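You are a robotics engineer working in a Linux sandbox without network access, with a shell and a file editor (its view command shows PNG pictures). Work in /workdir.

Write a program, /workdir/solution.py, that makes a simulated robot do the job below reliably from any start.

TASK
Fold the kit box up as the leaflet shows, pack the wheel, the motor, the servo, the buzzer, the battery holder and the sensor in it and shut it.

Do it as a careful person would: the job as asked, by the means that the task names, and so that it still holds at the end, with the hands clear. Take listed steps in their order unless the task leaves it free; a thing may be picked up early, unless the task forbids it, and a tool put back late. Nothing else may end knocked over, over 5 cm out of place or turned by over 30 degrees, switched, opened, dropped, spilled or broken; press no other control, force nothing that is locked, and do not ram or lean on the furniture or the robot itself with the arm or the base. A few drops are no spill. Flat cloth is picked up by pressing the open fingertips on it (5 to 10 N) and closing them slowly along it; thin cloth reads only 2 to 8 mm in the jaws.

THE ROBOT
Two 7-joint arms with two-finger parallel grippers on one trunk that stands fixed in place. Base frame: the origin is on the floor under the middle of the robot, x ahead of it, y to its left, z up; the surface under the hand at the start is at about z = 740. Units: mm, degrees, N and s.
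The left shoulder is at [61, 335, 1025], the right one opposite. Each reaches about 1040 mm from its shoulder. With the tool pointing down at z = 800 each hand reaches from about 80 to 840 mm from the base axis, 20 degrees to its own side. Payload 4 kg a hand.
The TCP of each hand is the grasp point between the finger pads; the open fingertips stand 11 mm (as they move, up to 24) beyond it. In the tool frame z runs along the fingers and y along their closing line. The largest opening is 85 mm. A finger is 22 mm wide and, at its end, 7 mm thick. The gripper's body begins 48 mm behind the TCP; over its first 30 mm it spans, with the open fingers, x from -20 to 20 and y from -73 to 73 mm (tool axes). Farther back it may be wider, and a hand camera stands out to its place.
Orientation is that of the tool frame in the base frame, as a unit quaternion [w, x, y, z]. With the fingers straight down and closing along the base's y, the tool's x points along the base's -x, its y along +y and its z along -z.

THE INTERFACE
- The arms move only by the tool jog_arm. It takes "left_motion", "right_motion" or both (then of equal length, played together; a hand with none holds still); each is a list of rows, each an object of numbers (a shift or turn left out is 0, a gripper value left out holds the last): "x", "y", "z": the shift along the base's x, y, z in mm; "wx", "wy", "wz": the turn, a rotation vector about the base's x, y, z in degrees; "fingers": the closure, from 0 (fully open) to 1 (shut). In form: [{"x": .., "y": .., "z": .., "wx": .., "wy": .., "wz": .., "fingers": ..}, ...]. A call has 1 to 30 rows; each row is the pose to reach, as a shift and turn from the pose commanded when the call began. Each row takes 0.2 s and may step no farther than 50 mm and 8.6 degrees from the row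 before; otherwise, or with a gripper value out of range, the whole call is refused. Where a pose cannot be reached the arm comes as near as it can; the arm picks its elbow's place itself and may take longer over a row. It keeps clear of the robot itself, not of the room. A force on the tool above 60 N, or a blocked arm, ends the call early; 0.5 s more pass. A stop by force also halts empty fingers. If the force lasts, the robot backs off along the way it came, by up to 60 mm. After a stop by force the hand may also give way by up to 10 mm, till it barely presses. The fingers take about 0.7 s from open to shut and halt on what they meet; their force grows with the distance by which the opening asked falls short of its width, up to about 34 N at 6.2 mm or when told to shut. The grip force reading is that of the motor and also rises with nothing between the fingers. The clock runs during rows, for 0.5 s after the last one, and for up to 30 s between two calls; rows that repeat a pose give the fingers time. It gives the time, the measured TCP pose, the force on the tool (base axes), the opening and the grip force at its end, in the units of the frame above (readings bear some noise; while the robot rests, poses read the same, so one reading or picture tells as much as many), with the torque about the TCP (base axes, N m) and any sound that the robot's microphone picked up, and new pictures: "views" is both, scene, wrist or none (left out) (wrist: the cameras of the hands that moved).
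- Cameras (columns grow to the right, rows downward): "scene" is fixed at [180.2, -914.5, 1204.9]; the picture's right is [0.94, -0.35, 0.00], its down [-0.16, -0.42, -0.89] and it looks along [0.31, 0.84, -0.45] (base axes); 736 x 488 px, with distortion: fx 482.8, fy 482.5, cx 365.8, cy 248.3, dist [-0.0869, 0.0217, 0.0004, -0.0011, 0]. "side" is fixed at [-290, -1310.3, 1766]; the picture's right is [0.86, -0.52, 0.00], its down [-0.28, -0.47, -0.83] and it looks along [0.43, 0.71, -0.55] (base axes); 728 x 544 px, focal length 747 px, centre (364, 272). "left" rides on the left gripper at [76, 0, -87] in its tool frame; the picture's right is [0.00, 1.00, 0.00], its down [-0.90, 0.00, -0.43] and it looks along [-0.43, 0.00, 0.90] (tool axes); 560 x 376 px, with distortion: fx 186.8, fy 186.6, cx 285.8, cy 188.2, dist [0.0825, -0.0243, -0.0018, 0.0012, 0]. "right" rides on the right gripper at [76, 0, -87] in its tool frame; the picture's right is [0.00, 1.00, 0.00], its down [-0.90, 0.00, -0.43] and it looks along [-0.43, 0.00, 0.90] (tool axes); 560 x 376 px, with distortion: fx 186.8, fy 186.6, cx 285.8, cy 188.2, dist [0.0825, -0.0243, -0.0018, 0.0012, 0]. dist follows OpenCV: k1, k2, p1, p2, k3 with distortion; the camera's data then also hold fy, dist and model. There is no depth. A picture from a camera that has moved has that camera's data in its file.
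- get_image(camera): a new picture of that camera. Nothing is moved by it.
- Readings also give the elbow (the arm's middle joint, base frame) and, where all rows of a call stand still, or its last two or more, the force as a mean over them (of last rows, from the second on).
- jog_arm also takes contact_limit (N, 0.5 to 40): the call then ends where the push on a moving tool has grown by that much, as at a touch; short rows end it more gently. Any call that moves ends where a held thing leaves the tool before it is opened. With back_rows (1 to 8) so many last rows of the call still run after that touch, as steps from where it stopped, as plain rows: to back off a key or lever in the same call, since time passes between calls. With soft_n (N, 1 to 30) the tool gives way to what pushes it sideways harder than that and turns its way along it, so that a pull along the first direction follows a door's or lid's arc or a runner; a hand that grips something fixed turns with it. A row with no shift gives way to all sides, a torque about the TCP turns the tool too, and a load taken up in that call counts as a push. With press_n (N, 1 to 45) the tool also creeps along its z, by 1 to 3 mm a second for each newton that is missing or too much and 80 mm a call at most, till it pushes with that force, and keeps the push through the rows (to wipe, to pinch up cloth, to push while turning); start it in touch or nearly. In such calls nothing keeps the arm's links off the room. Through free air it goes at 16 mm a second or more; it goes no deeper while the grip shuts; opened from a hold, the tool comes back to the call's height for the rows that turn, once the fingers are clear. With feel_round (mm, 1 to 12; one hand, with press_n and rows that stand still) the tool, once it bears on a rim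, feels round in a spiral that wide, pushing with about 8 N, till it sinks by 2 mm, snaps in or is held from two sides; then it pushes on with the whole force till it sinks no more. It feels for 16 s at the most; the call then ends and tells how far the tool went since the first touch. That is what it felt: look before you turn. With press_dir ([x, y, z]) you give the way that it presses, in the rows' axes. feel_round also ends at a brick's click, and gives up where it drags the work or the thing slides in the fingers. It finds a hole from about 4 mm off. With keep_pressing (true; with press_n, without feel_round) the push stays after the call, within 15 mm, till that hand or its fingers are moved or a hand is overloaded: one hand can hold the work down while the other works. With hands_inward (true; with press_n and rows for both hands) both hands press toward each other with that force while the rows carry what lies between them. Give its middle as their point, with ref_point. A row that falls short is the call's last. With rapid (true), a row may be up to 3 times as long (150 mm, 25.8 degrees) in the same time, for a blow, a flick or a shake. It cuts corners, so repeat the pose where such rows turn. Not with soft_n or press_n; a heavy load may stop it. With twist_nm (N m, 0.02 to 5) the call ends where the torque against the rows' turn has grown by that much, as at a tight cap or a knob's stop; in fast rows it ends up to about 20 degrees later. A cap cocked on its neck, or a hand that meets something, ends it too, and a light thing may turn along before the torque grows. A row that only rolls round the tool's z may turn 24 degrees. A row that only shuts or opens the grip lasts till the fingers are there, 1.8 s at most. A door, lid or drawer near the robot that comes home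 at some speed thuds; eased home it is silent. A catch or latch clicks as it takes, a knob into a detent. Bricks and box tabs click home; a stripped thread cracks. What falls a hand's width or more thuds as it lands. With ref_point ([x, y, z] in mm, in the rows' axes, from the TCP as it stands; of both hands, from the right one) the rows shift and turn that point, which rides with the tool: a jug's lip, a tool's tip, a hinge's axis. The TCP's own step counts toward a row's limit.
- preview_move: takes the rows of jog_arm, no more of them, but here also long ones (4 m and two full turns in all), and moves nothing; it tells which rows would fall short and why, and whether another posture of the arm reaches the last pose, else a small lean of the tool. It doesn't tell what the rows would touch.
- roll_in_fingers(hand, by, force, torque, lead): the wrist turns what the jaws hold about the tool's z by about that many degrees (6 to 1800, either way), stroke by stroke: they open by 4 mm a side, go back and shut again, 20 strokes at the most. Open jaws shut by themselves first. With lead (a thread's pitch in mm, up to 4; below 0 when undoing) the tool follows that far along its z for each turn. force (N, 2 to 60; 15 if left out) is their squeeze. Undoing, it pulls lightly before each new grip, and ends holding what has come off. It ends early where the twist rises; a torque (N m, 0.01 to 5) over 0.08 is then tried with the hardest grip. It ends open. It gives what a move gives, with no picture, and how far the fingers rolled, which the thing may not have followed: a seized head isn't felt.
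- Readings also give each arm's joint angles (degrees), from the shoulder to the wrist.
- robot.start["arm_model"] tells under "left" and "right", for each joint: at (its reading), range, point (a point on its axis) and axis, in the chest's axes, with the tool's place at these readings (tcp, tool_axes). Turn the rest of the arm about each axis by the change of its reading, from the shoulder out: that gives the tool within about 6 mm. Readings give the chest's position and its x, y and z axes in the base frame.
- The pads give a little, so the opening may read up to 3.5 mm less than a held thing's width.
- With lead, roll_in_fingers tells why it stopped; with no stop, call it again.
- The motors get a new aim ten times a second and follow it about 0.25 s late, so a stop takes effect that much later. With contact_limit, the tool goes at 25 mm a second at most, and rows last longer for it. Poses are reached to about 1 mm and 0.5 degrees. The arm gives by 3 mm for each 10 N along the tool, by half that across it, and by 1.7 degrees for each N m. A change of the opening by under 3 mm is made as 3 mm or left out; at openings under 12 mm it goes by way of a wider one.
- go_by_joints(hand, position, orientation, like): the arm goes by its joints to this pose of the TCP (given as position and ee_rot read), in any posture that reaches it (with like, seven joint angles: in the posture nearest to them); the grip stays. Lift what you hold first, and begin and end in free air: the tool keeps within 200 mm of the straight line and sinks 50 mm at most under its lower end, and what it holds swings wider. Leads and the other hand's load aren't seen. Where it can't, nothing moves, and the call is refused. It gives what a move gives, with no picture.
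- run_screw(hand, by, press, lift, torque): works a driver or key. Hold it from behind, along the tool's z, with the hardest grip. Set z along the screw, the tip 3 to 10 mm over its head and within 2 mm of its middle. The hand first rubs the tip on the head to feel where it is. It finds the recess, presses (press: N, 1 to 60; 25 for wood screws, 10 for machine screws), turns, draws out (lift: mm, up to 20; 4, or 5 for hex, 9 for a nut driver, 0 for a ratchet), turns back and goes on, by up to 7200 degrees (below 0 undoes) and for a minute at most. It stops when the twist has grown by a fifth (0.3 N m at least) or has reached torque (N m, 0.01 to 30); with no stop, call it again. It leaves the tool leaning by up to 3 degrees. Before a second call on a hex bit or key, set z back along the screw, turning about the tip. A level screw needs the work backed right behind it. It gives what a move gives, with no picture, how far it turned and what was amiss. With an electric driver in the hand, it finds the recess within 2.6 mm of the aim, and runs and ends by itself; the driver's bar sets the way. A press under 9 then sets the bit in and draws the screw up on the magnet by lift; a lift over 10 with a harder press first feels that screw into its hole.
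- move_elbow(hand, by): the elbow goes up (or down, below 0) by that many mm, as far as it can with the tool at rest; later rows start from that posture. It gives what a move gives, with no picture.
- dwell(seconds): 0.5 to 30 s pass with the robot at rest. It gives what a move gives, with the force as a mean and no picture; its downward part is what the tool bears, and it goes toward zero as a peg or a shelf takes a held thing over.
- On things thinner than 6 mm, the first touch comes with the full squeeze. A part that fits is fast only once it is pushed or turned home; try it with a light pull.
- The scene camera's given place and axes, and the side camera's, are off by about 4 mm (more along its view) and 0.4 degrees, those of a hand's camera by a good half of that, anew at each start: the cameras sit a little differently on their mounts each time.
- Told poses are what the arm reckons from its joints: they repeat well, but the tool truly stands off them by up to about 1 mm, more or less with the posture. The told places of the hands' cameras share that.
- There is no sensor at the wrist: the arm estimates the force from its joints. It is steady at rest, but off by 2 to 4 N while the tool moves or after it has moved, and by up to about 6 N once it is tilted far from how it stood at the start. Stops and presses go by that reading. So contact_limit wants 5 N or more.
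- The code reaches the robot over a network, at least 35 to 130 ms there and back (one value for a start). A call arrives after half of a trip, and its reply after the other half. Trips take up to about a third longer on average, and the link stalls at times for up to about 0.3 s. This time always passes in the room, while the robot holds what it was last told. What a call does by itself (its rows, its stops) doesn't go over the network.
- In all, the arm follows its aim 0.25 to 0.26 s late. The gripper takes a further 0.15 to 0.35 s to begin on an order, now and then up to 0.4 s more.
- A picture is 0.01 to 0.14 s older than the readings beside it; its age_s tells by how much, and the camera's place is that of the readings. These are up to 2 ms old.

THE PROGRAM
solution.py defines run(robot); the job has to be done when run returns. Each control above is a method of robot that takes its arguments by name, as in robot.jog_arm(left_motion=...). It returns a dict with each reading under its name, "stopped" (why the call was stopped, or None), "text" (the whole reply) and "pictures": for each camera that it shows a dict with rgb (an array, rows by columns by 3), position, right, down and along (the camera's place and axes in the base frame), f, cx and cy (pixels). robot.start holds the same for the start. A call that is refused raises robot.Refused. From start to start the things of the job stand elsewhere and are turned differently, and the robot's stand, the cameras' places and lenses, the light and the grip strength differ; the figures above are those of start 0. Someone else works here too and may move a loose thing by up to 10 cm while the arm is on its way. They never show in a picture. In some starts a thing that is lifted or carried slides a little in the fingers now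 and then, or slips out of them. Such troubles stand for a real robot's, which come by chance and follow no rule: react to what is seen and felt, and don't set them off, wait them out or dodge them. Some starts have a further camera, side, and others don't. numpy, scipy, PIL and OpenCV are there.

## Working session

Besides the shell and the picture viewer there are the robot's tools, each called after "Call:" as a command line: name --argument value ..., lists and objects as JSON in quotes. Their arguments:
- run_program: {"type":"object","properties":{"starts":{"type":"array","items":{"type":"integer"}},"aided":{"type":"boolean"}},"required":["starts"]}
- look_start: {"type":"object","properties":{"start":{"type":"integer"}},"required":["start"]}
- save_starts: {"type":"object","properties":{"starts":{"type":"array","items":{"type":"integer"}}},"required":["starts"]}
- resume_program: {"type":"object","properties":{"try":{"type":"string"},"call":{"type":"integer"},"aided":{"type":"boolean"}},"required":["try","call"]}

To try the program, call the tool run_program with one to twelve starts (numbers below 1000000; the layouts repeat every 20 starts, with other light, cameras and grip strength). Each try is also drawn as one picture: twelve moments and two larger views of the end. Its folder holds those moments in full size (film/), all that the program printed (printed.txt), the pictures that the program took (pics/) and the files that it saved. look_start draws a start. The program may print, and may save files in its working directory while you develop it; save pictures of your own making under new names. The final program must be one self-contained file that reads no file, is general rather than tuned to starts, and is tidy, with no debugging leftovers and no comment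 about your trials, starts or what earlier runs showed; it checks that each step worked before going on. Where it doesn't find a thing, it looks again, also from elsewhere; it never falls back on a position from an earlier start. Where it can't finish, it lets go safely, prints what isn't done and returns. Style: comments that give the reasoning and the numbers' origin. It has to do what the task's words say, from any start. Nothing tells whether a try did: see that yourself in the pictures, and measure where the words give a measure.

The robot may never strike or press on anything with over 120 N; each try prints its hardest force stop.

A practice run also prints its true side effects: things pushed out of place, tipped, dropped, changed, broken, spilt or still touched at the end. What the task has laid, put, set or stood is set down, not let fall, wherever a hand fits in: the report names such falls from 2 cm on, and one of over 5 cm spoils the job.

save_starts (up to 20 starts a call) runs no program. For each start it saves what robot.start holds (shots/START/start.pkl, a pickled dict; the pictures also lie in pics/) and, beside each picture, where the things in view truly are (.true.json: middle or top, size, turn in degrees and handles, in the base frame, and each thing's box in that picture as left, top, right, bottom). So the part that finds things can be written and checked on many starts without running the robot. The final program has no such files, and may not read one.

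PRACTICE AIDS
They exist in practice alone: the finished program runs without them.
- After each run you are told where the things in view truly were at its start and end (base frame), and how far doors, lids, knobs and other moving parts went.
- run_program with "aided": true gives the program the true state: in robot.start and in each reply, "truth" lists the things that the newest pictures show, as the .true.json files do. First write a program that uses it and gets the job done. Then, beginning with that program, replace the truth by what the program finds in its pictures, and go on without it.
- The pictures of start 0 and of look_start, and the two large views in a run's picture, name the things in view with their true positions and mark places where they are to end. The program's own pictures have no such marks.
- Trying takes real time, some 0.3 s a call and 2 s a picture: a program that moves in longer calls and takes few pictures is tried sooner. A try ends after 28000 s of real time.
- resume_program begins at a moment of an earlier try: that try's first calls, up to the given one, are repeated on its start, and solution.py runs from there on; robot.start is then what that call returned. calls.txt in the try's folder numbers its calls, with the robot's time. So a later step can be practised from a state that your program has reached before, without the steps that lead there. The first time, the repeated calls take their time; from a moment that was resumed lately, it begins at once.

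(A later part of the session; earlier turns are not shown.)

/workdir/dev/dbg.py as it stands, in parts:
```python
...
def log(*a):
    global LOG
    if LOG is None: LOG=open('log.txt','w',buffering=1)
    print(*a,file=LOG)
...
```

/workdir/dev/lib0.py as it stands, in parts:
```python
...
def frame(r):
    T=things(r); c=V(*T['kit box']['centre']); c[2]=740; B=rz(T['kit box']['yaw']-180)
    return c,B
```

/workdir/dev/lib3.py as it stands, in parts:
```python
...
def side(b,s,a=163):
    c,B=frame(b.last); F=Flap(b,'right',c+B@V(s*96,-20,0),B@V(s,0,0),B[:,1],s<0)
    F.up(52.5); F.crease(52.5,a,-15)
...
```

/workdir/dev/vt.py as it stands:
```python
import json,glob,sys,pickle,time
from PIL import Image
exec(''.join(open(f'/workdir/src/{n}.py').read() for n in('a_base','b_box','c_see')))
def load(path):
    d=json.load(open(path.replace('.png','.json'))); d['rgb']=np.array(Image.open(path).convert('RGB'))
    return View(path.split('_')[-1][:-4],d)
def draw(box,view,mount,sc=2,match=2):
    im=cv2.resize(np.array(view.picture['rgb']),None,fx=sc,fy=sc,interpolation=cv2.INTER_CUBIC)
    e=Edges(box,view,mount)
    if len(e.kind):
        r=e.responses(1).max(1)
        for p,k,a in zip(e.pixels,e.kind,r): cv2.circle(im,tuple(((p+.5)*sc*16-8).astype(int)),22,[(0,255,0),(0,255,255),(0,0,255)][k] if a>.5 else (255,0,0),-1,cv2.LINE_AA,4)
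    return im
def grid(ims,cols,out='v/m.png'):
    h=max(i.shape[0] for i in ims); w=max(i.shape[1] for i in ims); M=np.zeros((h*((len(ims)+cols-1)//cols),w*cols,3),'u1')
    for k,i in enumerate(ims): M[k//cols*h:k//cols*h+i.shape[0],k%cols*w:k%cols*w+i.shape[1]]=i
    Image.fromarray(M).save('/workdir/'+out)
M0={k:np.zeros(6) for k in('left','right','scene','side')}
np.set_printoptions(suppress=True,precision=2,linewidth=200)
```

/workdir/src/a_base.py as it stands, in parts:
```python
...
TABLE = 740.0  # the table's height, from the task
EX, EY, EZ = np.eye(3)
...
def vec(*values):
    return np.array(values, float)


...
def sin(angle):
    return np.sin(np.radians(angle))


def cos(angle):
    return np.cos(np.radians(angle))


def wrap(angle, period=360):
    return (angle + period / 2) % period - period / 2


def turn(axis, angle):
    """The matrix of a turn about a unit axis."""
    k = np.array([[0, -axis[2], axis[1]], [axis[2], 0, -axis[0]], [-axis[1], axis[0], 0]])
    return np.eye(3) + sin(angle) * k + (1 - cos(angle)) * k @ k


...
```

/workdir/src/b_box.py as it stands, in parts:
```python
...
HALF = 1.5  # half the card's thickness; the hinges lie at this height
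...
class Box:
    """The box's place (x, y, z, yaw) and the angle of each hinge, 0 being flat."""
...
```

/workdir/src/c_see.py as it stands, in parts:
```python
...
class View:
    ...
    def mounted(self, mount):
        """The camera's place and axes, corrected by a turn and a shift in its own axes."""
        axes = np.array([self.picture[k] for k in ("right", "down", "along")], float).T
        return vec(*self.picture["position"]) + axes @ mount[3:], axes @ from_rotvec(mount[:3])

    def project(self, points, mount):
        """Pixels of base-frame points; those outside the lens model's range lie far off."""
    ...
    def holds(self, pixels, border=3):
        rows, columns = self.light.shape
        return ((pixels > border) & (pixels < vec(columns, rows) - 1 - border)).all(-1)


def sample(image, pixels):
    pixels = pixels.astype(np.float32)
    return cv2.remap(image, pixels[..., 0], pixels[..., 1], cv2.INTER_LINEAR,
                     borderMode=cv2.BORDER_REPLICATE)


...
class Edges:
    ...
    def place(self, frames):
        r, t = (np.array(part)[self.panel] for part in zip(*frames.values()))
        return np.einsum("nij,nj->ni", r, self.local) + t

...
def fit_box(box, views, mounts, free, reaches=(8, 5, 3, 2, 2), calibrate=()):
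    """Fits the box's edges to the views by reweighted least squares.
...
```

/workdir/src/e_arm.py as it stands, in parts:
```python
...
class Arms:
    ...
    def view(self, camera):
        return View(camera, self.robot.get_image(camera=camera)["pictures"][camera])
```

View /workdir/v/m.png

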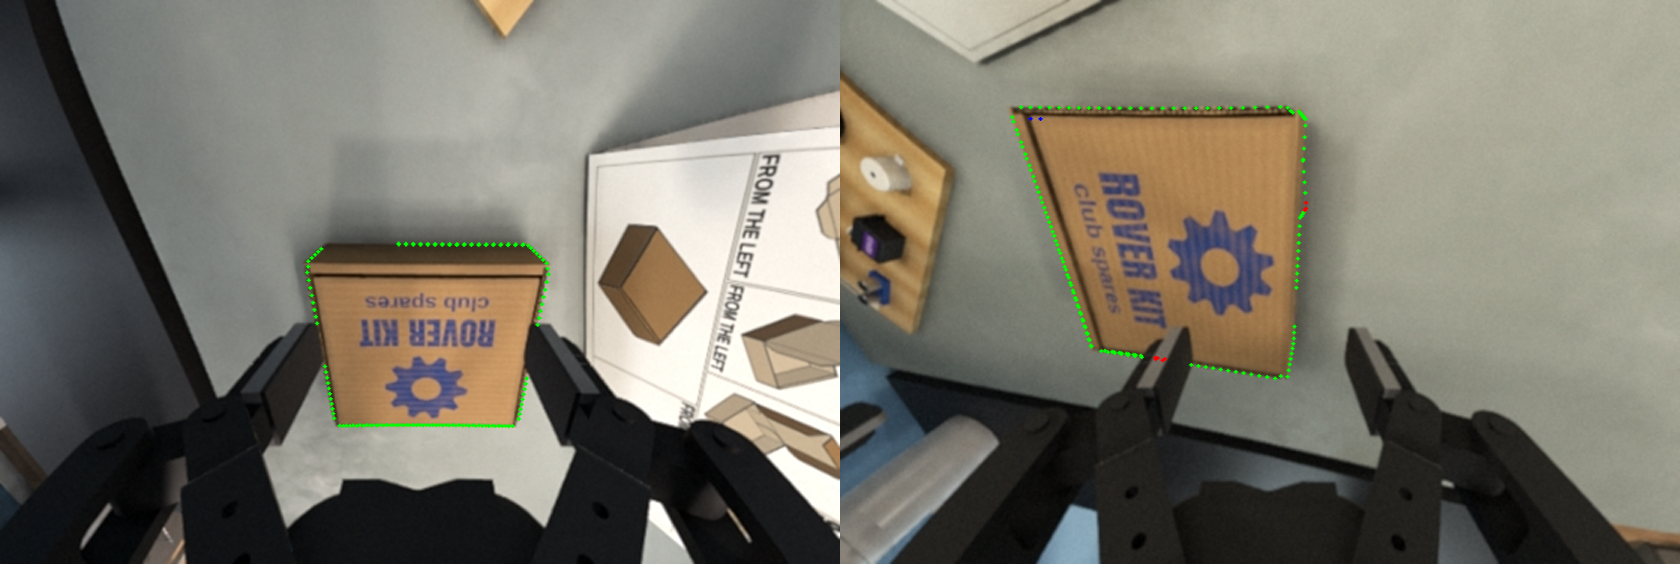

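```bash
cd /workdir; cat dev/t3.py; ls runs/045_start0/pics | tr '\n' ' '; grep -n "def run" -A25 runs/045_start0/solution.py | cut -c1-220 | tail -30
```

```text
exec(open('dev/vt.py').read())
ims=[]; N=('wheel','motor','servo','buzzer','battery holder','sensor')
for S in (0,1,2,6,13,16):
    T=json.load(open(f'runs/045_start{S}/T.json')); b=Box(*T['kit box']['centre'][:2],wrap(T['kit box']['yaw']-180))
    L=[load(f) for f in sorted(glob.glob(f'runs/045_start{S}/pics/*_left.png'))]
    b1,m,q=fit_box(b,L[1:5],M0,dict(x=10,y=10,yaw=3),calibrate=['left'])
    for n in N:
        c=vec(*T[n]['centre']); top=T[n]['foot_top_z'][1]
        def cost(v):
            e=v.mounted(m['left'])[0]; u=v.project(c,m['left'])
            return np.hypot(*(e-c)[:2])/(e-c)[2]+(e-c)[2]/400+(u[1]>200)*9+(not v.holds(u,30))*9
        v=min(L[5:],key=cost)
        a,bb=np.meshgrid(np.arange(-45,45,1/3),-np.arange(-45,45,1/3)); P=np.stack([a,bb,a*0],-1)@turn(EZ,T[n]['yaw']).T+vec(c[0],c[1],top-1)
        im=sample(np.array(v.picture['rgb']),v.project(P,m['left']))
        w,h,_=T[n]['size']; cv2.rectangle(im,(int(135-w*1.5),int(135-h*1.5)),(int(135+w*1.5),int(135+h*1.5)),(0,255,0),1)
        ims.append(im)
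        if S==0: print(T[n])
grid(ims,6)
000_left.json 000_left.png 000_right.json 000_right.png 000_scene.json 000_scene.png 000_side.json 000_side.png 003_right.json 003_right.png 007_right.json 007_right.png 010_right.json 010_right.png 014_right.json 014_right.png 019_left.json 019_left.png 022_left.json 022_left.png 026_left.json 026_left.png 029_left.json 029_left.png 033_left.json 033_left.png 037_left.json 037_left.png 040_left.json 040_left.png 044_left.json 044_left.png 047_left.json 047_left.png 051_left.json 051_left.png 195:    def run(robot):
196-        b=Bot(robot)
197-        try: f(b)
198-        except Abort as e: log('ABORT',e)
199-    return run
200-@main
201:def run(b):
202-    import time
203-    c,B=frame(b.last); W=lambda x,y,z: c+B@V(x,y,z); T=things(b.last); t0=time.time()
204-    def shot(h):
205-        r=b.r.get_image(camera=h); T.update(things(r))
206-    for az in(180,90,0,-90):
207-        b.go(right=[(W(0,-110,170),cam(az))],step=48,astep=8.5); b.go(right=[b.cmd['right']]); shot('right')
208-    b.go(right=[(W(0,-330,250),cam(-90))],step=48)
209-    for az in(-180,-90,0,90):
210-        b.go(left=[(W(0,50,170),cam(az))],step=48,astep=8.5); b.go(left=[b.cmd['left']]); shot('left')
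211-    G=[V(*T[k]['centre']) for k in('wheel','motor','servo','buzzer','battery holder','sensor')]; m=np.mean(G,0)
212-    for az in(90,0):
213-        b.go(left=[(m+Z*130,cam(az))],step=48,astep=8.5); b.go(left=[b.cmd['left']]); shot('left')
214-    for g in G[:3]:
215-        b.go(left=[(g+Z*60,cam(-90))],step=48,astep=8.5); b.go(left=[b.cmd['left']]); shot('left')
216-    b.go(left=[(m+Z*200,cam(-180))],step=48,astep=8.5); b.go(left=[b.cmd['left']]); shot('left')
217-    json.dump(T,open('T.json','w')); log(t0,time.time(),list(T))
```

```bash
cd /workdir; python3 dev/t3.py | cut -c1-330; cp v/m.png v/goods.png; python3 - <<'E'
exec(open('/workdir/dev/vt.py').read())
grid([np.array(Image.open(f'runs/045_start{S}/pics/{n}_left.png').convert('RGB')) for S in(0,13) for n in('033','040','051')],3)
E
```

```text
{'name': 'wheel', 'centre': [654.0, 232.0, 758.0], 'size': [50.0, 50.0, 18.0], 'yaw': -114.0, 'tilt': 0, 'foot_top_z': [749.0, 767.0]}
{'name': 'motor', 'centre': [569.0, 266.0, 760.0], 'size': [61.0, 22.0, 23.0], 'yaw': -22.0, 'tilt': 0, 'foot_top_z': [749.0, 772.0]}
{'name': 'servo', 'centre': [537.0, 194.0, 759.0], 'size': [54.0, 42.0, 20.0], 'yaw': -27.0, 'tilt': 0, 'foot_top_z': [749.0, 769.0]}
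{'name': 'buzzer', 'centre': [620.0, 155.0, 758.0], 'size': [44.0, 30.0, 18.0], 'yaw': -29.0, 'tilt': 0, 'foot_top_z': [749.0, 767.0]}
{'name': 'battery holder', 'centre': [481.0, 305.0, 758.0], 'size': [62.0, 34.0, 18.0], 'yaw': -26.0, 'tilt': 0, 'foot_top_z': [749.0, 767.0]}
{'name': 'sensor', 'centre': [449.0, 231.0, 758.0], 'size': [48.0, 22.0, 18.0], 'yaw': -21.0, 'tilt': 0, 'foot_top_z': [749.0, 767.0]}Traceback (most recent call last):
  File "<stdin>", line 2, in <module>
    fp = builtins.open(filename, "rb")
FileNotFoundError: [Errno 2] No such file or directory: 'runs/045_start13/pics/051_left.png'
```

View /workdir/v/goods.png

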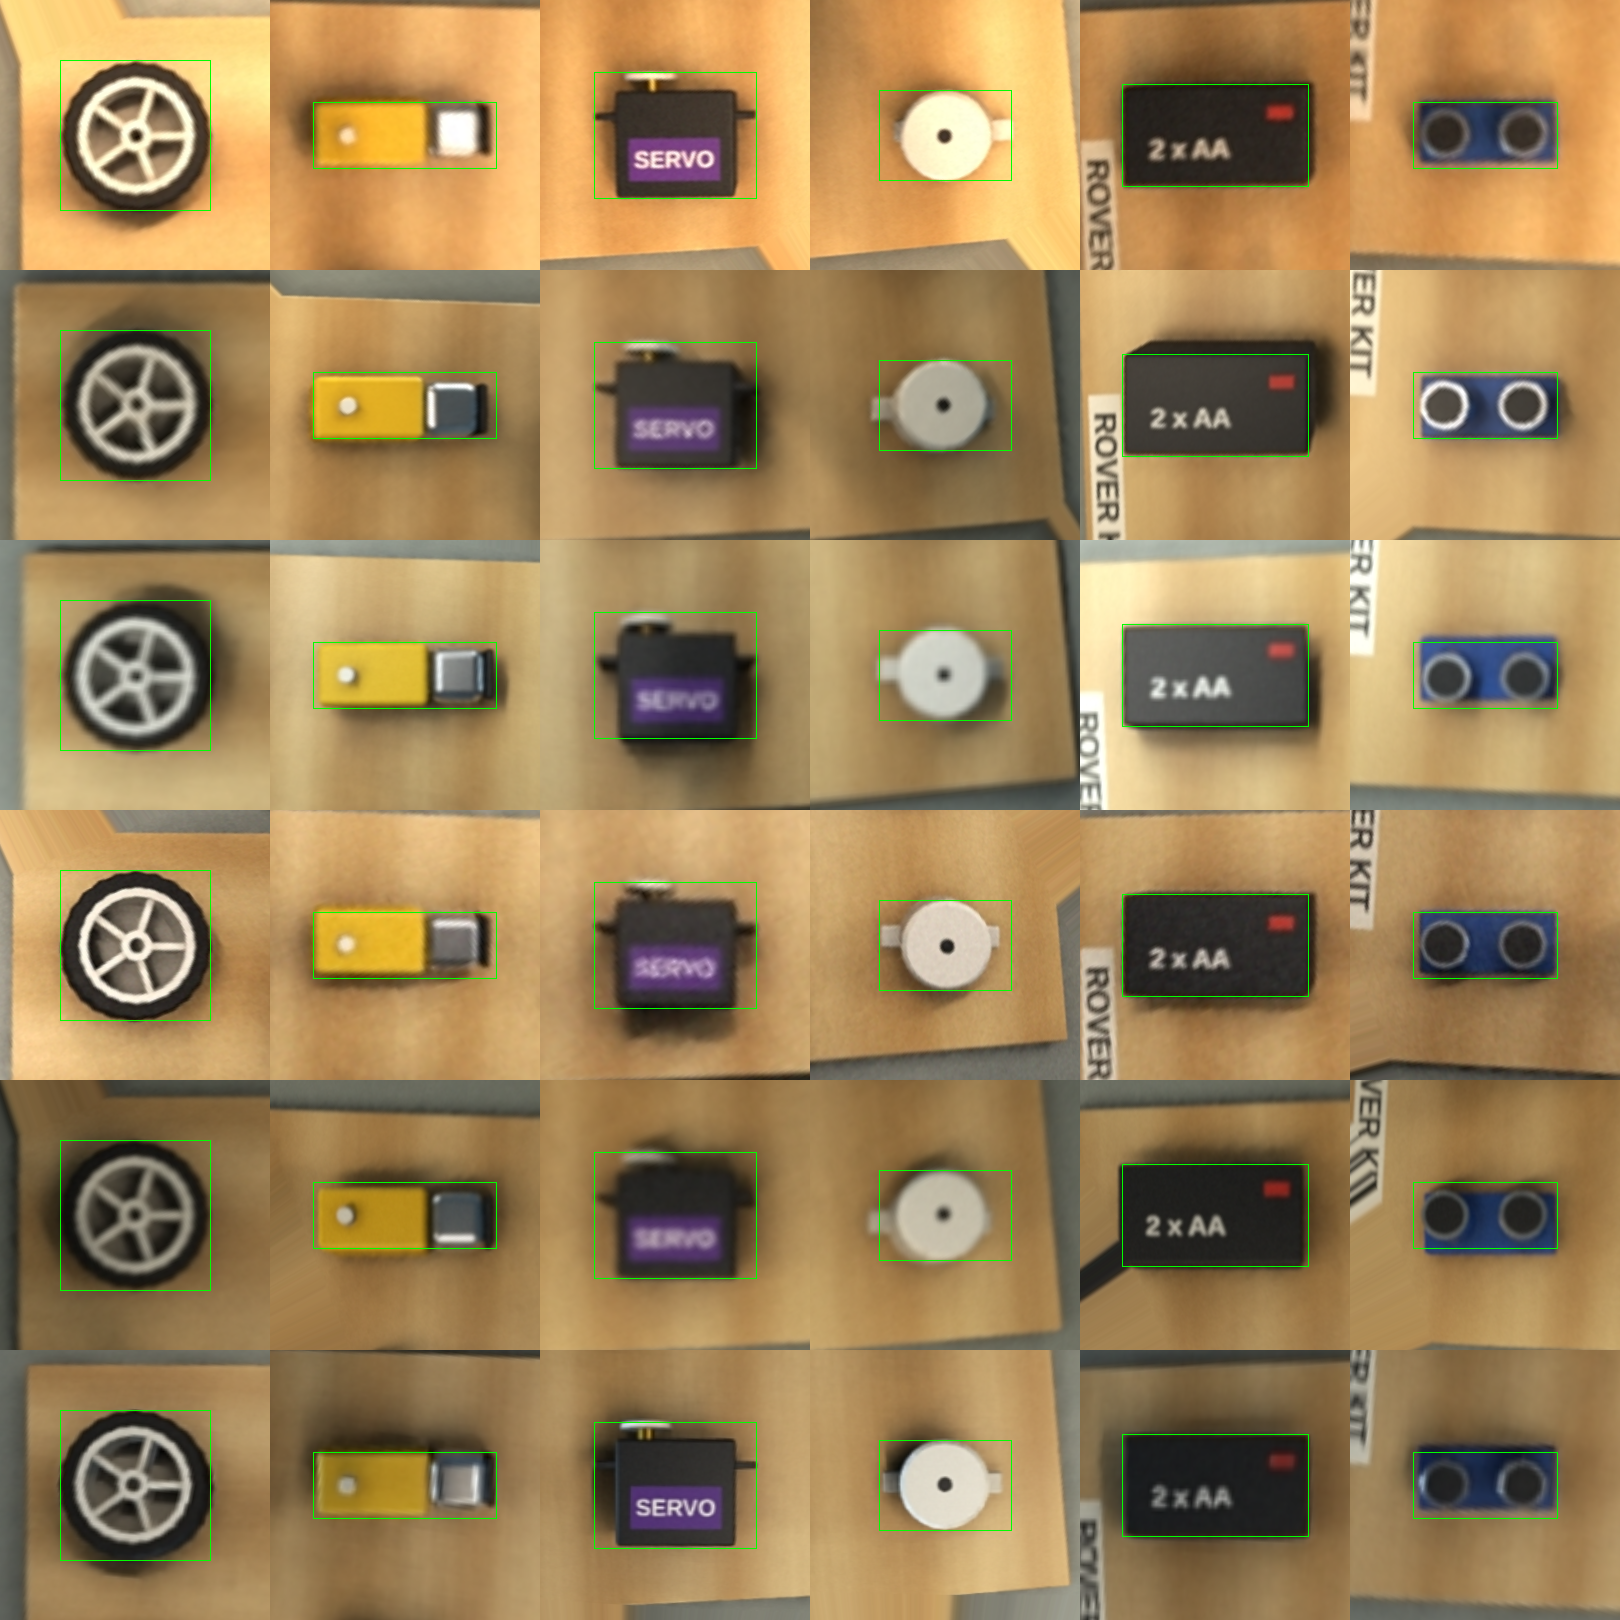

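View /workdir/v/m.png

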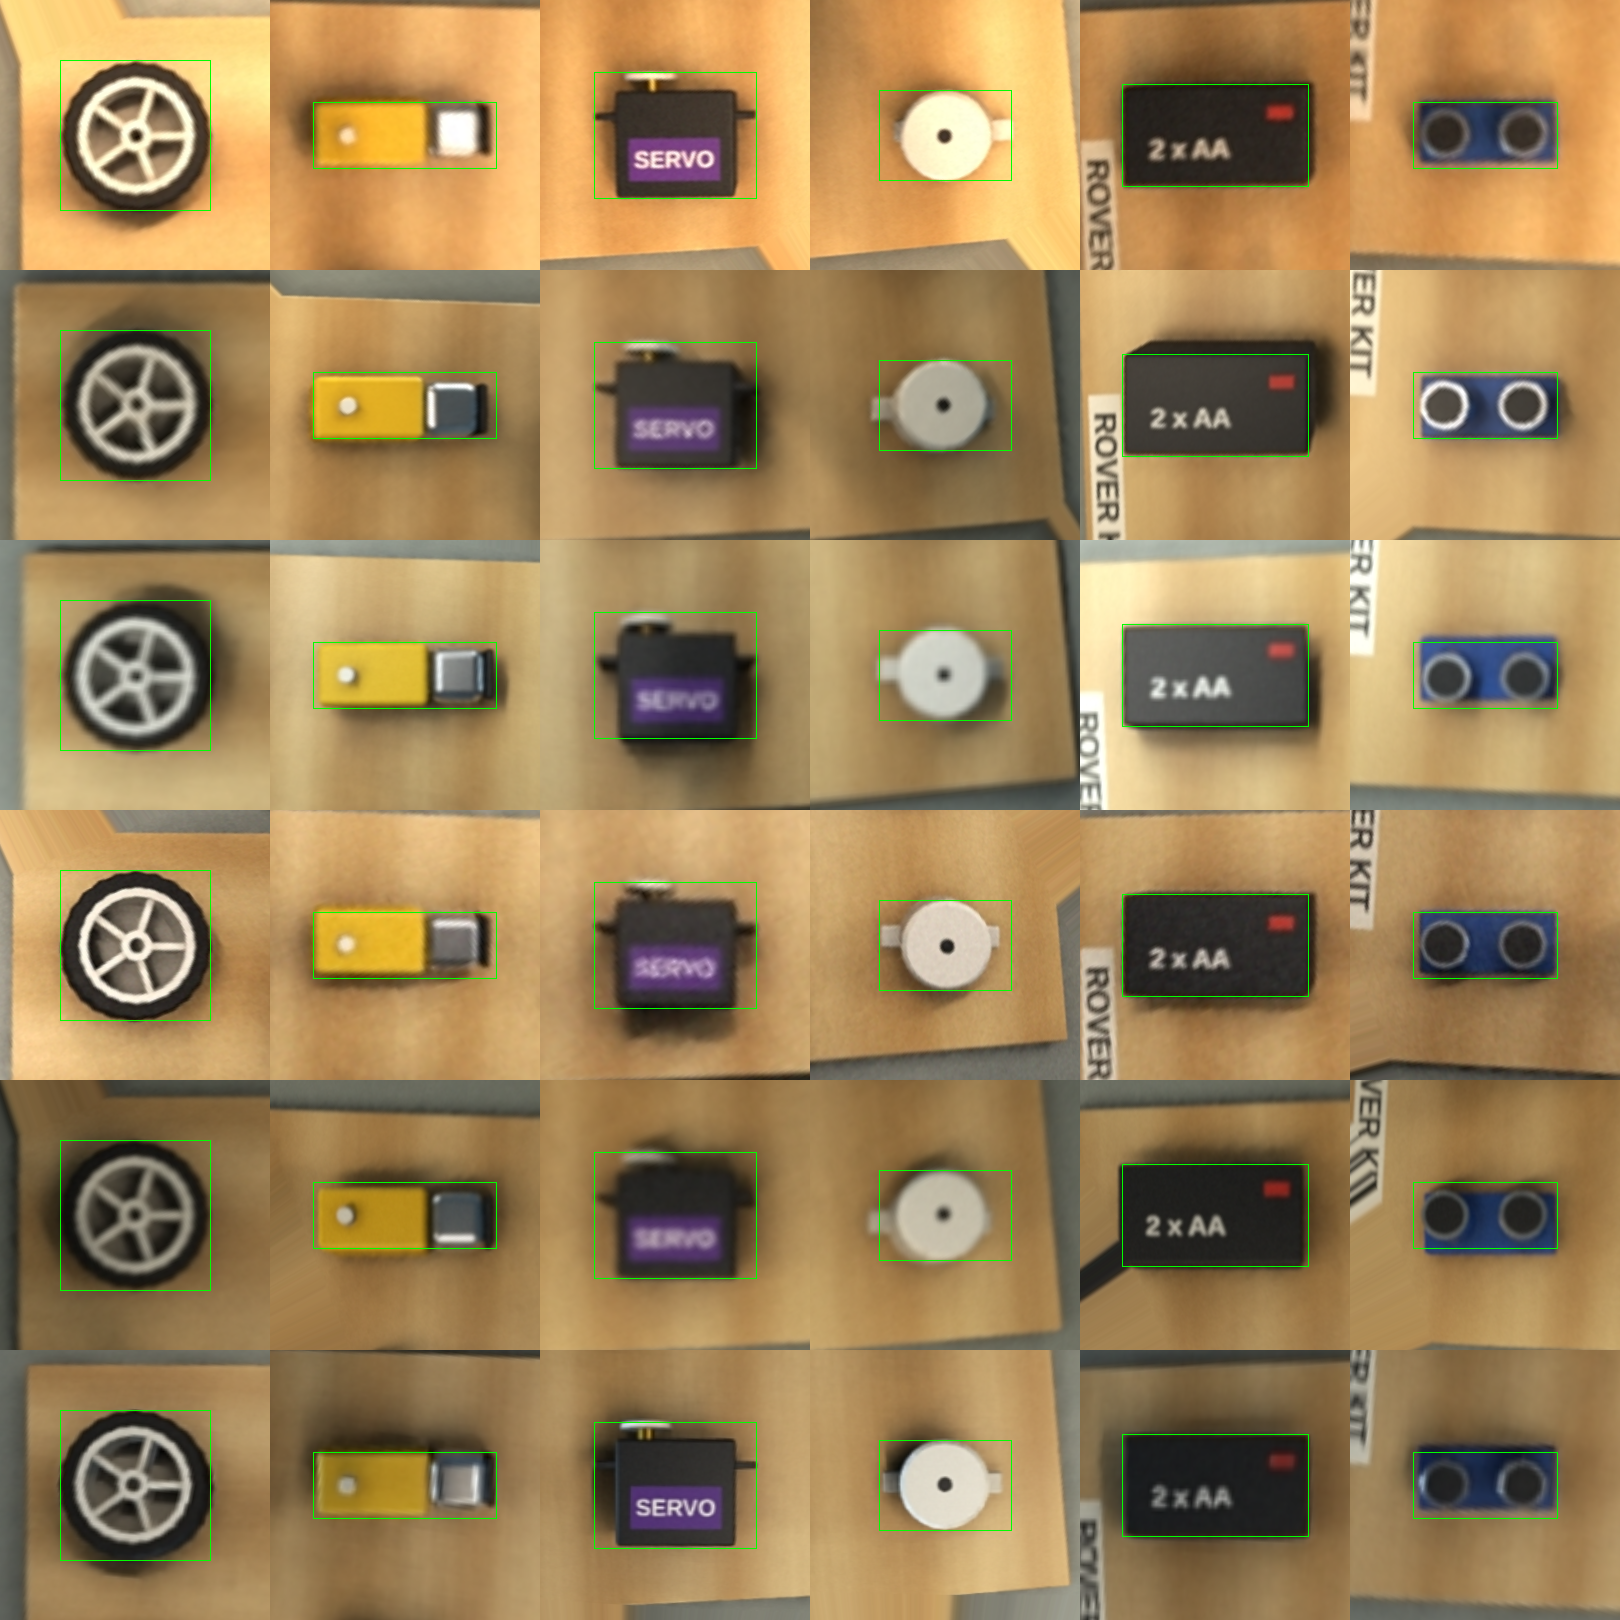

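```bash
cd /workdir; cat > src/d_parts.py <<'E'
# ---------------------------------------------------------------------------- seeing the parts

BLACK, WHITE, STEEL = (35, 35, 35), (205, 205, 200), (120, 125, 130)
YELLOW, BLUE, PURPLE, RED = (205, 160, 25), (35, 55, 115), (85, 45, 120), (170, 45, 40)
WOOD, GREY = (170, 130, 80), (130, 132, 122)
# What a part may lie on: its height above the table, and its colour.
BOARD, BARE, FLOOR = (9.0, WOOD), (0.0, GREY), (2 * HALF, WOOD)


def block(x0, x1, y0, y1):
    return np.array([(x0, y0), (x1, y0), (x1, y1), (x0, y1)], float)


def disc(radius, x=0.0, y=0.0):
    angles = np.arange(0, 360, 15)
    return vec(x, y) + radius * np.stack([cos(angles), sin(angles)], 1)


class Part:
    """A part as upright prisms (outline, foot, top, colour), measured on rectified pictures.

    Its x runs along its long side.  The jaws close along its y, at `grip`, where it is `width`
    wide; `slot` is its place and turn in the box frame.
    """

    def __init__(self, name, prisms, width, grip, slot):
        self.name, self.prisms, self.width, self.grip, self.slot = name, prisms, width, grip, slot
        self.height = max(top for _, _, top, _ in prisms)

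    def drawn(self, yaw, ground, cell, parallax=(0, 0)):
        """A picture in the plane of the part's top, and a weight that spans it and 6 mm more."""
        fine, half = 4, int(48 / cell)
        image = np.full(((2 * half + 1) * fine,) * 2 + (3,), ground, np.uint8)
        covered = np.zeros(image.shape[:2], np.uint8)
        for outline, foot, top, colour in self.prisms:
            for z in np.linspace(foot, top, 1 + int((top - foot) / 2)):
                corners = outline @ turn(EZ, yaw)[:2, :2].T + (self.height - z) * vec(*parallax)
                corners = np.round((corners / cell + half + 0.5) * fine - 0.5).astype(np.int32)
                cv2.fillPoly(image, [corners], [c * (1 if z == top else 0.65) for c in colour])
                cv2.fillPoly(covered, [corners], 1)
        weight = cv2.distanceTransform(1 - covered, cv2.DIST_L2, 3) < 6 * fine / cell
        image, weight = (cv2.resize(a.astype(np.float32), (2 * half + 1,) * 2,
                                    interpolation=cv2.INTER_AREA) for a in (image, weight))
        return tones(cv2.GaussianBlur(image, (0, 0), 0.7)), weight / weight.sum()


# The slots leave room for the fingers beside each part, and for the lid's wings and flap along the
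# walls.  The middle ones come first, as their fingers need the others' places.
PARTS = [
    Part("battery holder", [(block(-31, 31, -17, 17), 0, 17, BLACK),
                            (block(-22, 5, -7.5, -2.5), 17, 17, STEEL),
                            (block(17, 26, 5.5, 10), 17, 18, RED)], 34, 0, (0, -38, 90)),
    Part("motor", [(block(24, 29, -9, 9), 2, 17, BLACK), (block(7, 25, -10, 10), 1, 18, STEEL),
                   (block(-30, 7, -11, 11), 0, 19, YELLOW), (disc(2.7, -19), 19, 23, WHITE)],
         22, -3, (3, 38, 90)),
    Part("buzzer", [(block(-22, 22, -3.5, 3.5), 0, 2, WHITE), (disc(15), 0, 18, WHITE),
                    (disc(2.5), 18, 18, BLACK)], 30, 0, (-43, 47, 90)),
    Part("sensor", [(block(-24, 24, -11, 11), 0, 5, BLUE)]
         + [prism for x in (-13, 13) for prism in ((disc(8, x), 5, 18, STEEL),
                                                   (disc(6.8, x), 18, 18, BLACK))],
         22, 0, (47, 45, 90)),
    Part("wheel", [(disc(25), 0, 18, BLACK), (disc(19.5), 18, 18, WHITE),
                   (disc(17), 18, 18, (110, 100, 90)), (disc(5), 18, 18, WHITE)],
         50, 0, (-54, -24, 0)),
    Part("servo", [(block(-16.5, 0.5, 19, 21), 2, 18, WHITE), (block(-27, 27, 5.5, 8), 0, 19, BLACK),
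                   (block(-20, 20, -21, 15), 0, 20, BLACK), (block(-15, 15, -15, -1), 20, 20, PURPLE),
                   (block(-13, 13, -10.5, -5.5), 20, 20, (160, 140, 175))], 42, 0, (54, -26, 0)),
]


def tones(rgb):
    """Lightness and two hues on a log scale, where exposure and colour cast are mere offsets."""
    return np.log(rgb + 30) @ np.float32([[0.33, 0.8, -0.7], [0.33, 0, 1.4], [0.33, -0.8, -0.7]])


def correlation(image, pattern, weight):
    """The weighted, normalised correlation of a pattern with each place of an image."""
    def summed(values, kernel):
        return cv2.filter2D(values, -1, kernel, borderType=cv2.BORDER_REPLICATE)
    pattern = pattern - (pattern * weight[..., None]).sum((0, 1))
    contrast = (pattern ** 2 * weight[..., None]).sum()
    product = sum(summed(image[..., k], pattern[..., k] * weight) for k in range(3))
    spread = summed((image ** 2).sum(2), weight) - (summed(image, weight) ** 2).sum(2)
    # A faint likeness, as of a stain or a shadow, is to count for little.
    return product / np.sqrt(contrast * np.maximum(spread, 0.5 * contrast))


class Sighting:
    """Where a part seems to lie, and how like itself it looks there (1 at best)."""

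    def __init__(self, score, x, y, yaw, ground):
        self.score, self.place, self.yaw, self.ground = score, vec(x, y), yaw, ground


def match_part(part, view, mount, middle, reach, cell, yaws, ground):
    """The best match within `reach` of a place, in the view rectified at the part's top."""
    z, steps = TABLE + ground[0] + part.height, np.arange(-(reach + 48) // cell, (reach + 48) / cell)
    x, y = np.meshgrid(middle[0] + cell * steps, middle[1] + cell * steps)
    pixels = view.project(np.stack([x, y, np.full(x.shape, z)], -1), mount)
    image = tones(sample(view.rgb, pixels))
    allowed = view.holds(pixels, 12) & (np.hypot(x - middle[0], y - middle[1]) <= reach)
    eye, _ = view.mounted(mount)
    parallax, best = (eye[:2] - middle) / (eye[2] - z), Sighting(0, *middle, 0, ground)
    for yaw in yaws:
        score = correlation(image, *part.drawn(yaw, ground[1], cell, parallax)) * allowed
        at = np.unravel_index(score.argmax(), score.shape)
        if score[at] > best.score:
            best = Sighting(score[at], x[at], y[at], yaw, ground)
    return best


def spot_part(part, view, mount, middle, reach, grounds):
    """Looks for a part coarsely all round a place, then finely where it looks likeliest."""
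    found = []
    for ground in grounds:
        seen = match_part(part, view, mount, middle, reach, 2.5, range(0, 360, 15), ground)
        # The ends of most parts look alike from afar, so both ways round are tried again.
        yaws = [seen.yaw + half + step for half in (0, 180) for step in range(-15, 16, 5)]
        seen = match_part(part, view, mount, seen.place, 6, 1.0, yaws, ground)
        found.append(match_part(part, view, mount, seen.place, 2, 0.6, seen.yaw + np.arange(-3, 4),
                                ground))
    return max(found, key=lambda seen: seen.score)
E
cat > dev/t5.py <<'E'
exec(open('dev/vt.py').read()); exec(open('src/d_parts.py').read())
for S in map(int,sys.argv[1:]):
    T=json.load(open(f'runs/045_start{S}/T.json')); b=Box(*T['kit box']['centre'][:2],wrap(T['kit box']['yaw']-180))
    L=[load(f) for f in sorted(glob.glob(f'runs/045_start{S}/pics/*_left.png'))]
    b1,m,q=fit_box(b,L[1:5],M0,dict(x=10,y=10,yaw=3),calibrate=['left']); mid=np.mean([T[p.name]['centre'][:2] for p in PARTS],0)
    for k in (5,6,10):
        if k>=len(L): continue
        v=L[k]; out=[]; t0=time.time()
        for p in PARTS:
            s=spot_part(p,v,m['left'],mid,260,[BOARD]); c=vec(*T[p.name]['centre'][:2]); e=(s.place-c)@turn(EZ,T[p.name]['yaw'])[:2,:2]
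            out.append(f"{p.name[:3]} {s.score:.2f} {e[0]:.0f},{e[1]:.0f},{wrap(s.yaw-T[p.name]['yaw'],180):.0f}")
        print(S,k,' | '.join(out),round(time.time()-t0))
E
(python3 dev/t5.py 0 1 2 > /tmp/a & python3 dev/t5.py 6 13 16 > /tmp/b; wait; cat /tmp/a /tmp/b); python3 - <<'E'
import json,glob,numpy as np
for s in range(20):
    G={}
    for f in glob.glob(f'/workdir/shots/{s}/pics/*.true.json'):
        T=json.load(open(f)); T=T['things'] if isinstance(T,dict) else T
        G.update({t['name']:t for t in T if t['name'] in('wheel','motor','servo','buzzer','battery holder','sensor')})
    d={n:np.hypot(t['centre'][0]-61,t['centre'][1]-335) for n,t in G.items()}; n=min(d,key=d.get); print(s,len(G),n[:4],round(d[n]),end='; ')
E
```

```text
0 5 bat 0.84 -1,0,0 | mot 0.82 0,-0,0 | buz 0.62 1,-1,75 | sen 0.80 -2,-1,-1 | whe 0.77 0,-0,53 | ser 0.82 -1,0,-2 13
0 6 bat 0.73 -3,1,0 | mot 0.86 -2,1,3 | buz 0.69 1,-1,12 | sen 0.72 -3,-0,0 | whe 0.80 0,-0,75 | ser 0.85 -1,-0,2 12
0 10 bat 0.87 -2,1,0 | mot 0.82 0,2,2 | buz 0.72 1,0,1 | sen 0.85 -1,1,1 | whe 0.76 -0,-0,45 | ser 0.85 -1,1,1 12
1 5 bat 0.84 2,1,0 | mot 0.81 -1,1,1 | buz 0.85 -1,0,-1 | sen 0.66 -2,1,0 | whe 0.78 0,0,-54 | ser 0.84 1,0,-1 12
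1 6 bat 0.85 1,2,1 | mot 0.84 -0,1,0 | buz 0.82 -1,0,-5 | sen 0.61 2,-0,-1 | whe 0.73 0,1,-17 | ser 0.91 1,0,-1 12
1 10 bat 0.82 1,0,-1 | mot 0.84 -1,-0,-2 | buz 0.83 -1,0,4 | sen 0.65 -2,-1,1 | whe 0.76 1,0,56 | ser 0.83 1,-1,3 14
2 5 bat 0.79 1,0,-1 | mot 0.75 0,-0,-2 | buz 0.82 1,1,0 | sen 0.65 -1,-0,0 | whe 0.71 1,1,69 | ser 0.83 2,-1,-1 14
2 6 bat 0.82 2,-0,2 | mot 0.82 0,0,0 | buz 0.73 0,0,0 | sen 0.84 0,-2,0 | whe 0.74 1,1,-79 | ser 0.87 1,-1,-1 11
2 10 bat 0.80 -0,-0,-2 | mot 0.74 -3,0,0 | buz 0.81 -1,1,2 | sen 0.64 -3,-1,2 | whe 0.74 1,-0,24 | ser 0.81 1,-1,-1 12
6 5 bat 0.72 -1,-1,2 | mot 0.69 0,0,-3 | buz 0.68 1,1,0 | sen 0.84 -1,0,-1 | whe 0.75 0,-0,-35 | ser 0.86 0,-0,-1 12
6 6 bat 0.82 -0,-2,0 | mot 0.83 0,-0,-1 | buz 0.72 -0,0,-46 | sen 0.85 -2,-2,1 | whe 0.79 1,-0,-59 | ser 0.82 -0,-1,0 12
6 10 bat 0.74 -1,-0,-1 | mot 0.69 -1,0,-3 | buz 0.76 1,1,-3 | sen 0.78 -3,0,0 | whe 0.76 0,-0,-36 | ser 0.81 -0,-0,0 12
13 5 bat 0.65 -2,2,2 | mot 0.79 -2,1,2 | buz 0.69 -1,-0,-4 | sen 0.70 -2,-0,0 | whe 0.74 -0,1,-27 | ser 0.77 0,1,3 13
13 6 bat 0.72 -1,2,0 | mot 0.87 -0,1,1 | buz 0.83 -1,0,-1 | sen 0.78 -2,1,2 | whe 0.82 -0,0,-57 | ser 0.83 -1,2,2 10
13 10 bat 0.78 -1,2,0 | mot 0.79 0,1,3 | buz 0.70 -0,-0,1 | sen 0.65 -1,0,0 | whe 0.74 -1,0,-4 | ser 0.70 -0,1,4 9
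16 5 bat 0.83 -0,1,0 | mot 0.80 0,-0,2 | buz 0.66 -0,-0,2 | sen 0.79 -2,-0,-1 | whe 0.76 -1,-0,30 | ser 0.82 -1,1,2 9
16 6 bat 0.81 -1,2,0 | mot 0.82 -2,1,2 | buz 0.74 -0,-0,-2 | sen 0.72 -3,1,-1 | whe 0.77 -1,-0,47 | ser 0.89 -1,1,0 11
16 10 bat 0.90 -0,1,-1 | mot 0.80 -0,0,1 | buz 0.73 -0,-1,34 | sen 0.84 -1,0,-2 | whe 0.76 -0,-0,14 | ser 0.80 -1,-0,-1 11
0 6 sens 402; 1 6 whee 286; 2 6 buzz 322; 3 6 buzz 346; 4 6 sens 371; 5 6 batt 350; 6 6 buzz 435; 7 6 serv 382; 8 6 whee 359; 9 6 buzz 297; 10 6 batt 367; 11 6 buzz 395; 12 6 batt 263; 13 6 batt 362; 14 6 sens 328; 15 6 batt 278; 16 6 batt 232; 17 6 buzz 317; 18 6 sens 288; 19 6 moto 335; 
```

```bash
cd /workdir; cat > dev/t6.py <<'E'
exec(open('dev/vt.py').read()); exec(open('src/d_parts.py').read())
import copy
for S in map(int,sys.argv[1:]):
    T=json.load(open(f'runs/045_start{S}/T.json')); 
    L=[load(f) for f in sorted(glob.glob(f'runs/045_start{S}/pics/*_left.png'))]; mid=np.mean([T[p.name]['centre'][:2] for p in PARTS],0)
    for k in (5,10):
        if k>=len(L): continue
        out=[]
        for p in PARTS:
            v=copy.copy(L[k]); c=vec(*T[p.name]['centre']); w,h,z=T[p.name]['size']
            P=np.array([c+turn(EZ,T[p.name]['yaw'])@vec(a*(w/2+5),b*(h/2+5),d*z/2) for a in(-1,1) for b in(-1,1) for d in(-1,1)])
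            M=np.zeros(v.light.shape,'u1'); cv2.fillConvexPoly(M,cv2.convexHull(v.project(P,M0['left']).astype('i4')),1)
            v.rgb=cv2.inpaint(v.rgb.astype('u1'),M,3,cv2.INPAINT_TELEA).astype('f4')
            s=spot_part(p,v,M0['left'],mid,300,[BOARD,BARE]); d={q.name:np.linalg.norm(s.place-T[q.name]['centre'][:2]) for q in PARTS}; n=min(d,key=d.get)
            out.append(f"{p.name[:3]} {s.score:.2f} {n[:3] if d[n]<30 else s.place.round()}")
        print(S,k,' | '.join(out))
E
(python3 dev/t6.py 0 1 2 > /tmp/a & python3 dev/t6.py 6 13 16 > /tmp/b; wait; cat /tmp/a /tmp/b)
```

```text
0 5 bat 0.57 ser | mot 0.44 sen | buz 0.45 [752. 100.] | sen 0.40 bat | whe 0.34 ser | ser 0.65 bat
0 10 bat 0.53 ser | mot 0.49 sen | buz 0.43 ser | sen 0.39 bat | whe 0.29 buz | ser 0.60 bat
1 5 bat 0.60 ser | mot 0.37 sen | buz 0.43 [162. 301.] | sen 0.39 ser | whe 0.37 bat | ser 0.57 bat
1 10 bat 0.65 ser | mot 0.39 sen | buz 0.42 [358. 358.] | sen 0.38 ser | whe 0.24 buz | ser 0.53 bat
2 5 bat 0.56 ser | mot 0.37 sen | buz 0.42 whe | sen 0.47 ser | whe 0.36 bat | ser 0.59 bat
2 10 bat 0.57 ser | mot 0.42 [493. 384.] | buz 0.41 ser | sen 0.40 ser | whe 0.36 bat | ser 0.59 bat
6 5 bat 0.46 ser | mot 0.41 sen | buz 0.40 [568. 316.] | sen 0.45 ser | whe 0.32 bat | ser 0.56 bat
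6 10 bat 0.44 sen | mot 0.45 sen | buz 0.39 [538. 232.] | sen 0.46 ser | whe 0.37 mot | ser 0.63 bat
13 5 bat 0.53 [629. 183.] | mot 0.43 sen | buz 0.52 [283. 450.] | sen 0.39 mot | whe 0.36 buz | ser 0.56 bat
13 10 bat 0.53 ser | mot 0.42 sen | buz 0.42 [460. 260.] | sen 0.44 bat | whe 0.35 buz | ser 0.56 bat
16 5 bat 0.58 ser | mot 0.41 sen | buz 0.43 [426. 309.] | sen 0.32 mot | whe 0.40 buz | ser 0.59 bat
16 10 bat 0.57 [587.  76.] | mot 0.48 sen | buz 0.39 ser | sen 0.41 bat | whe 0.34 buz | ser 0.58 bat
```

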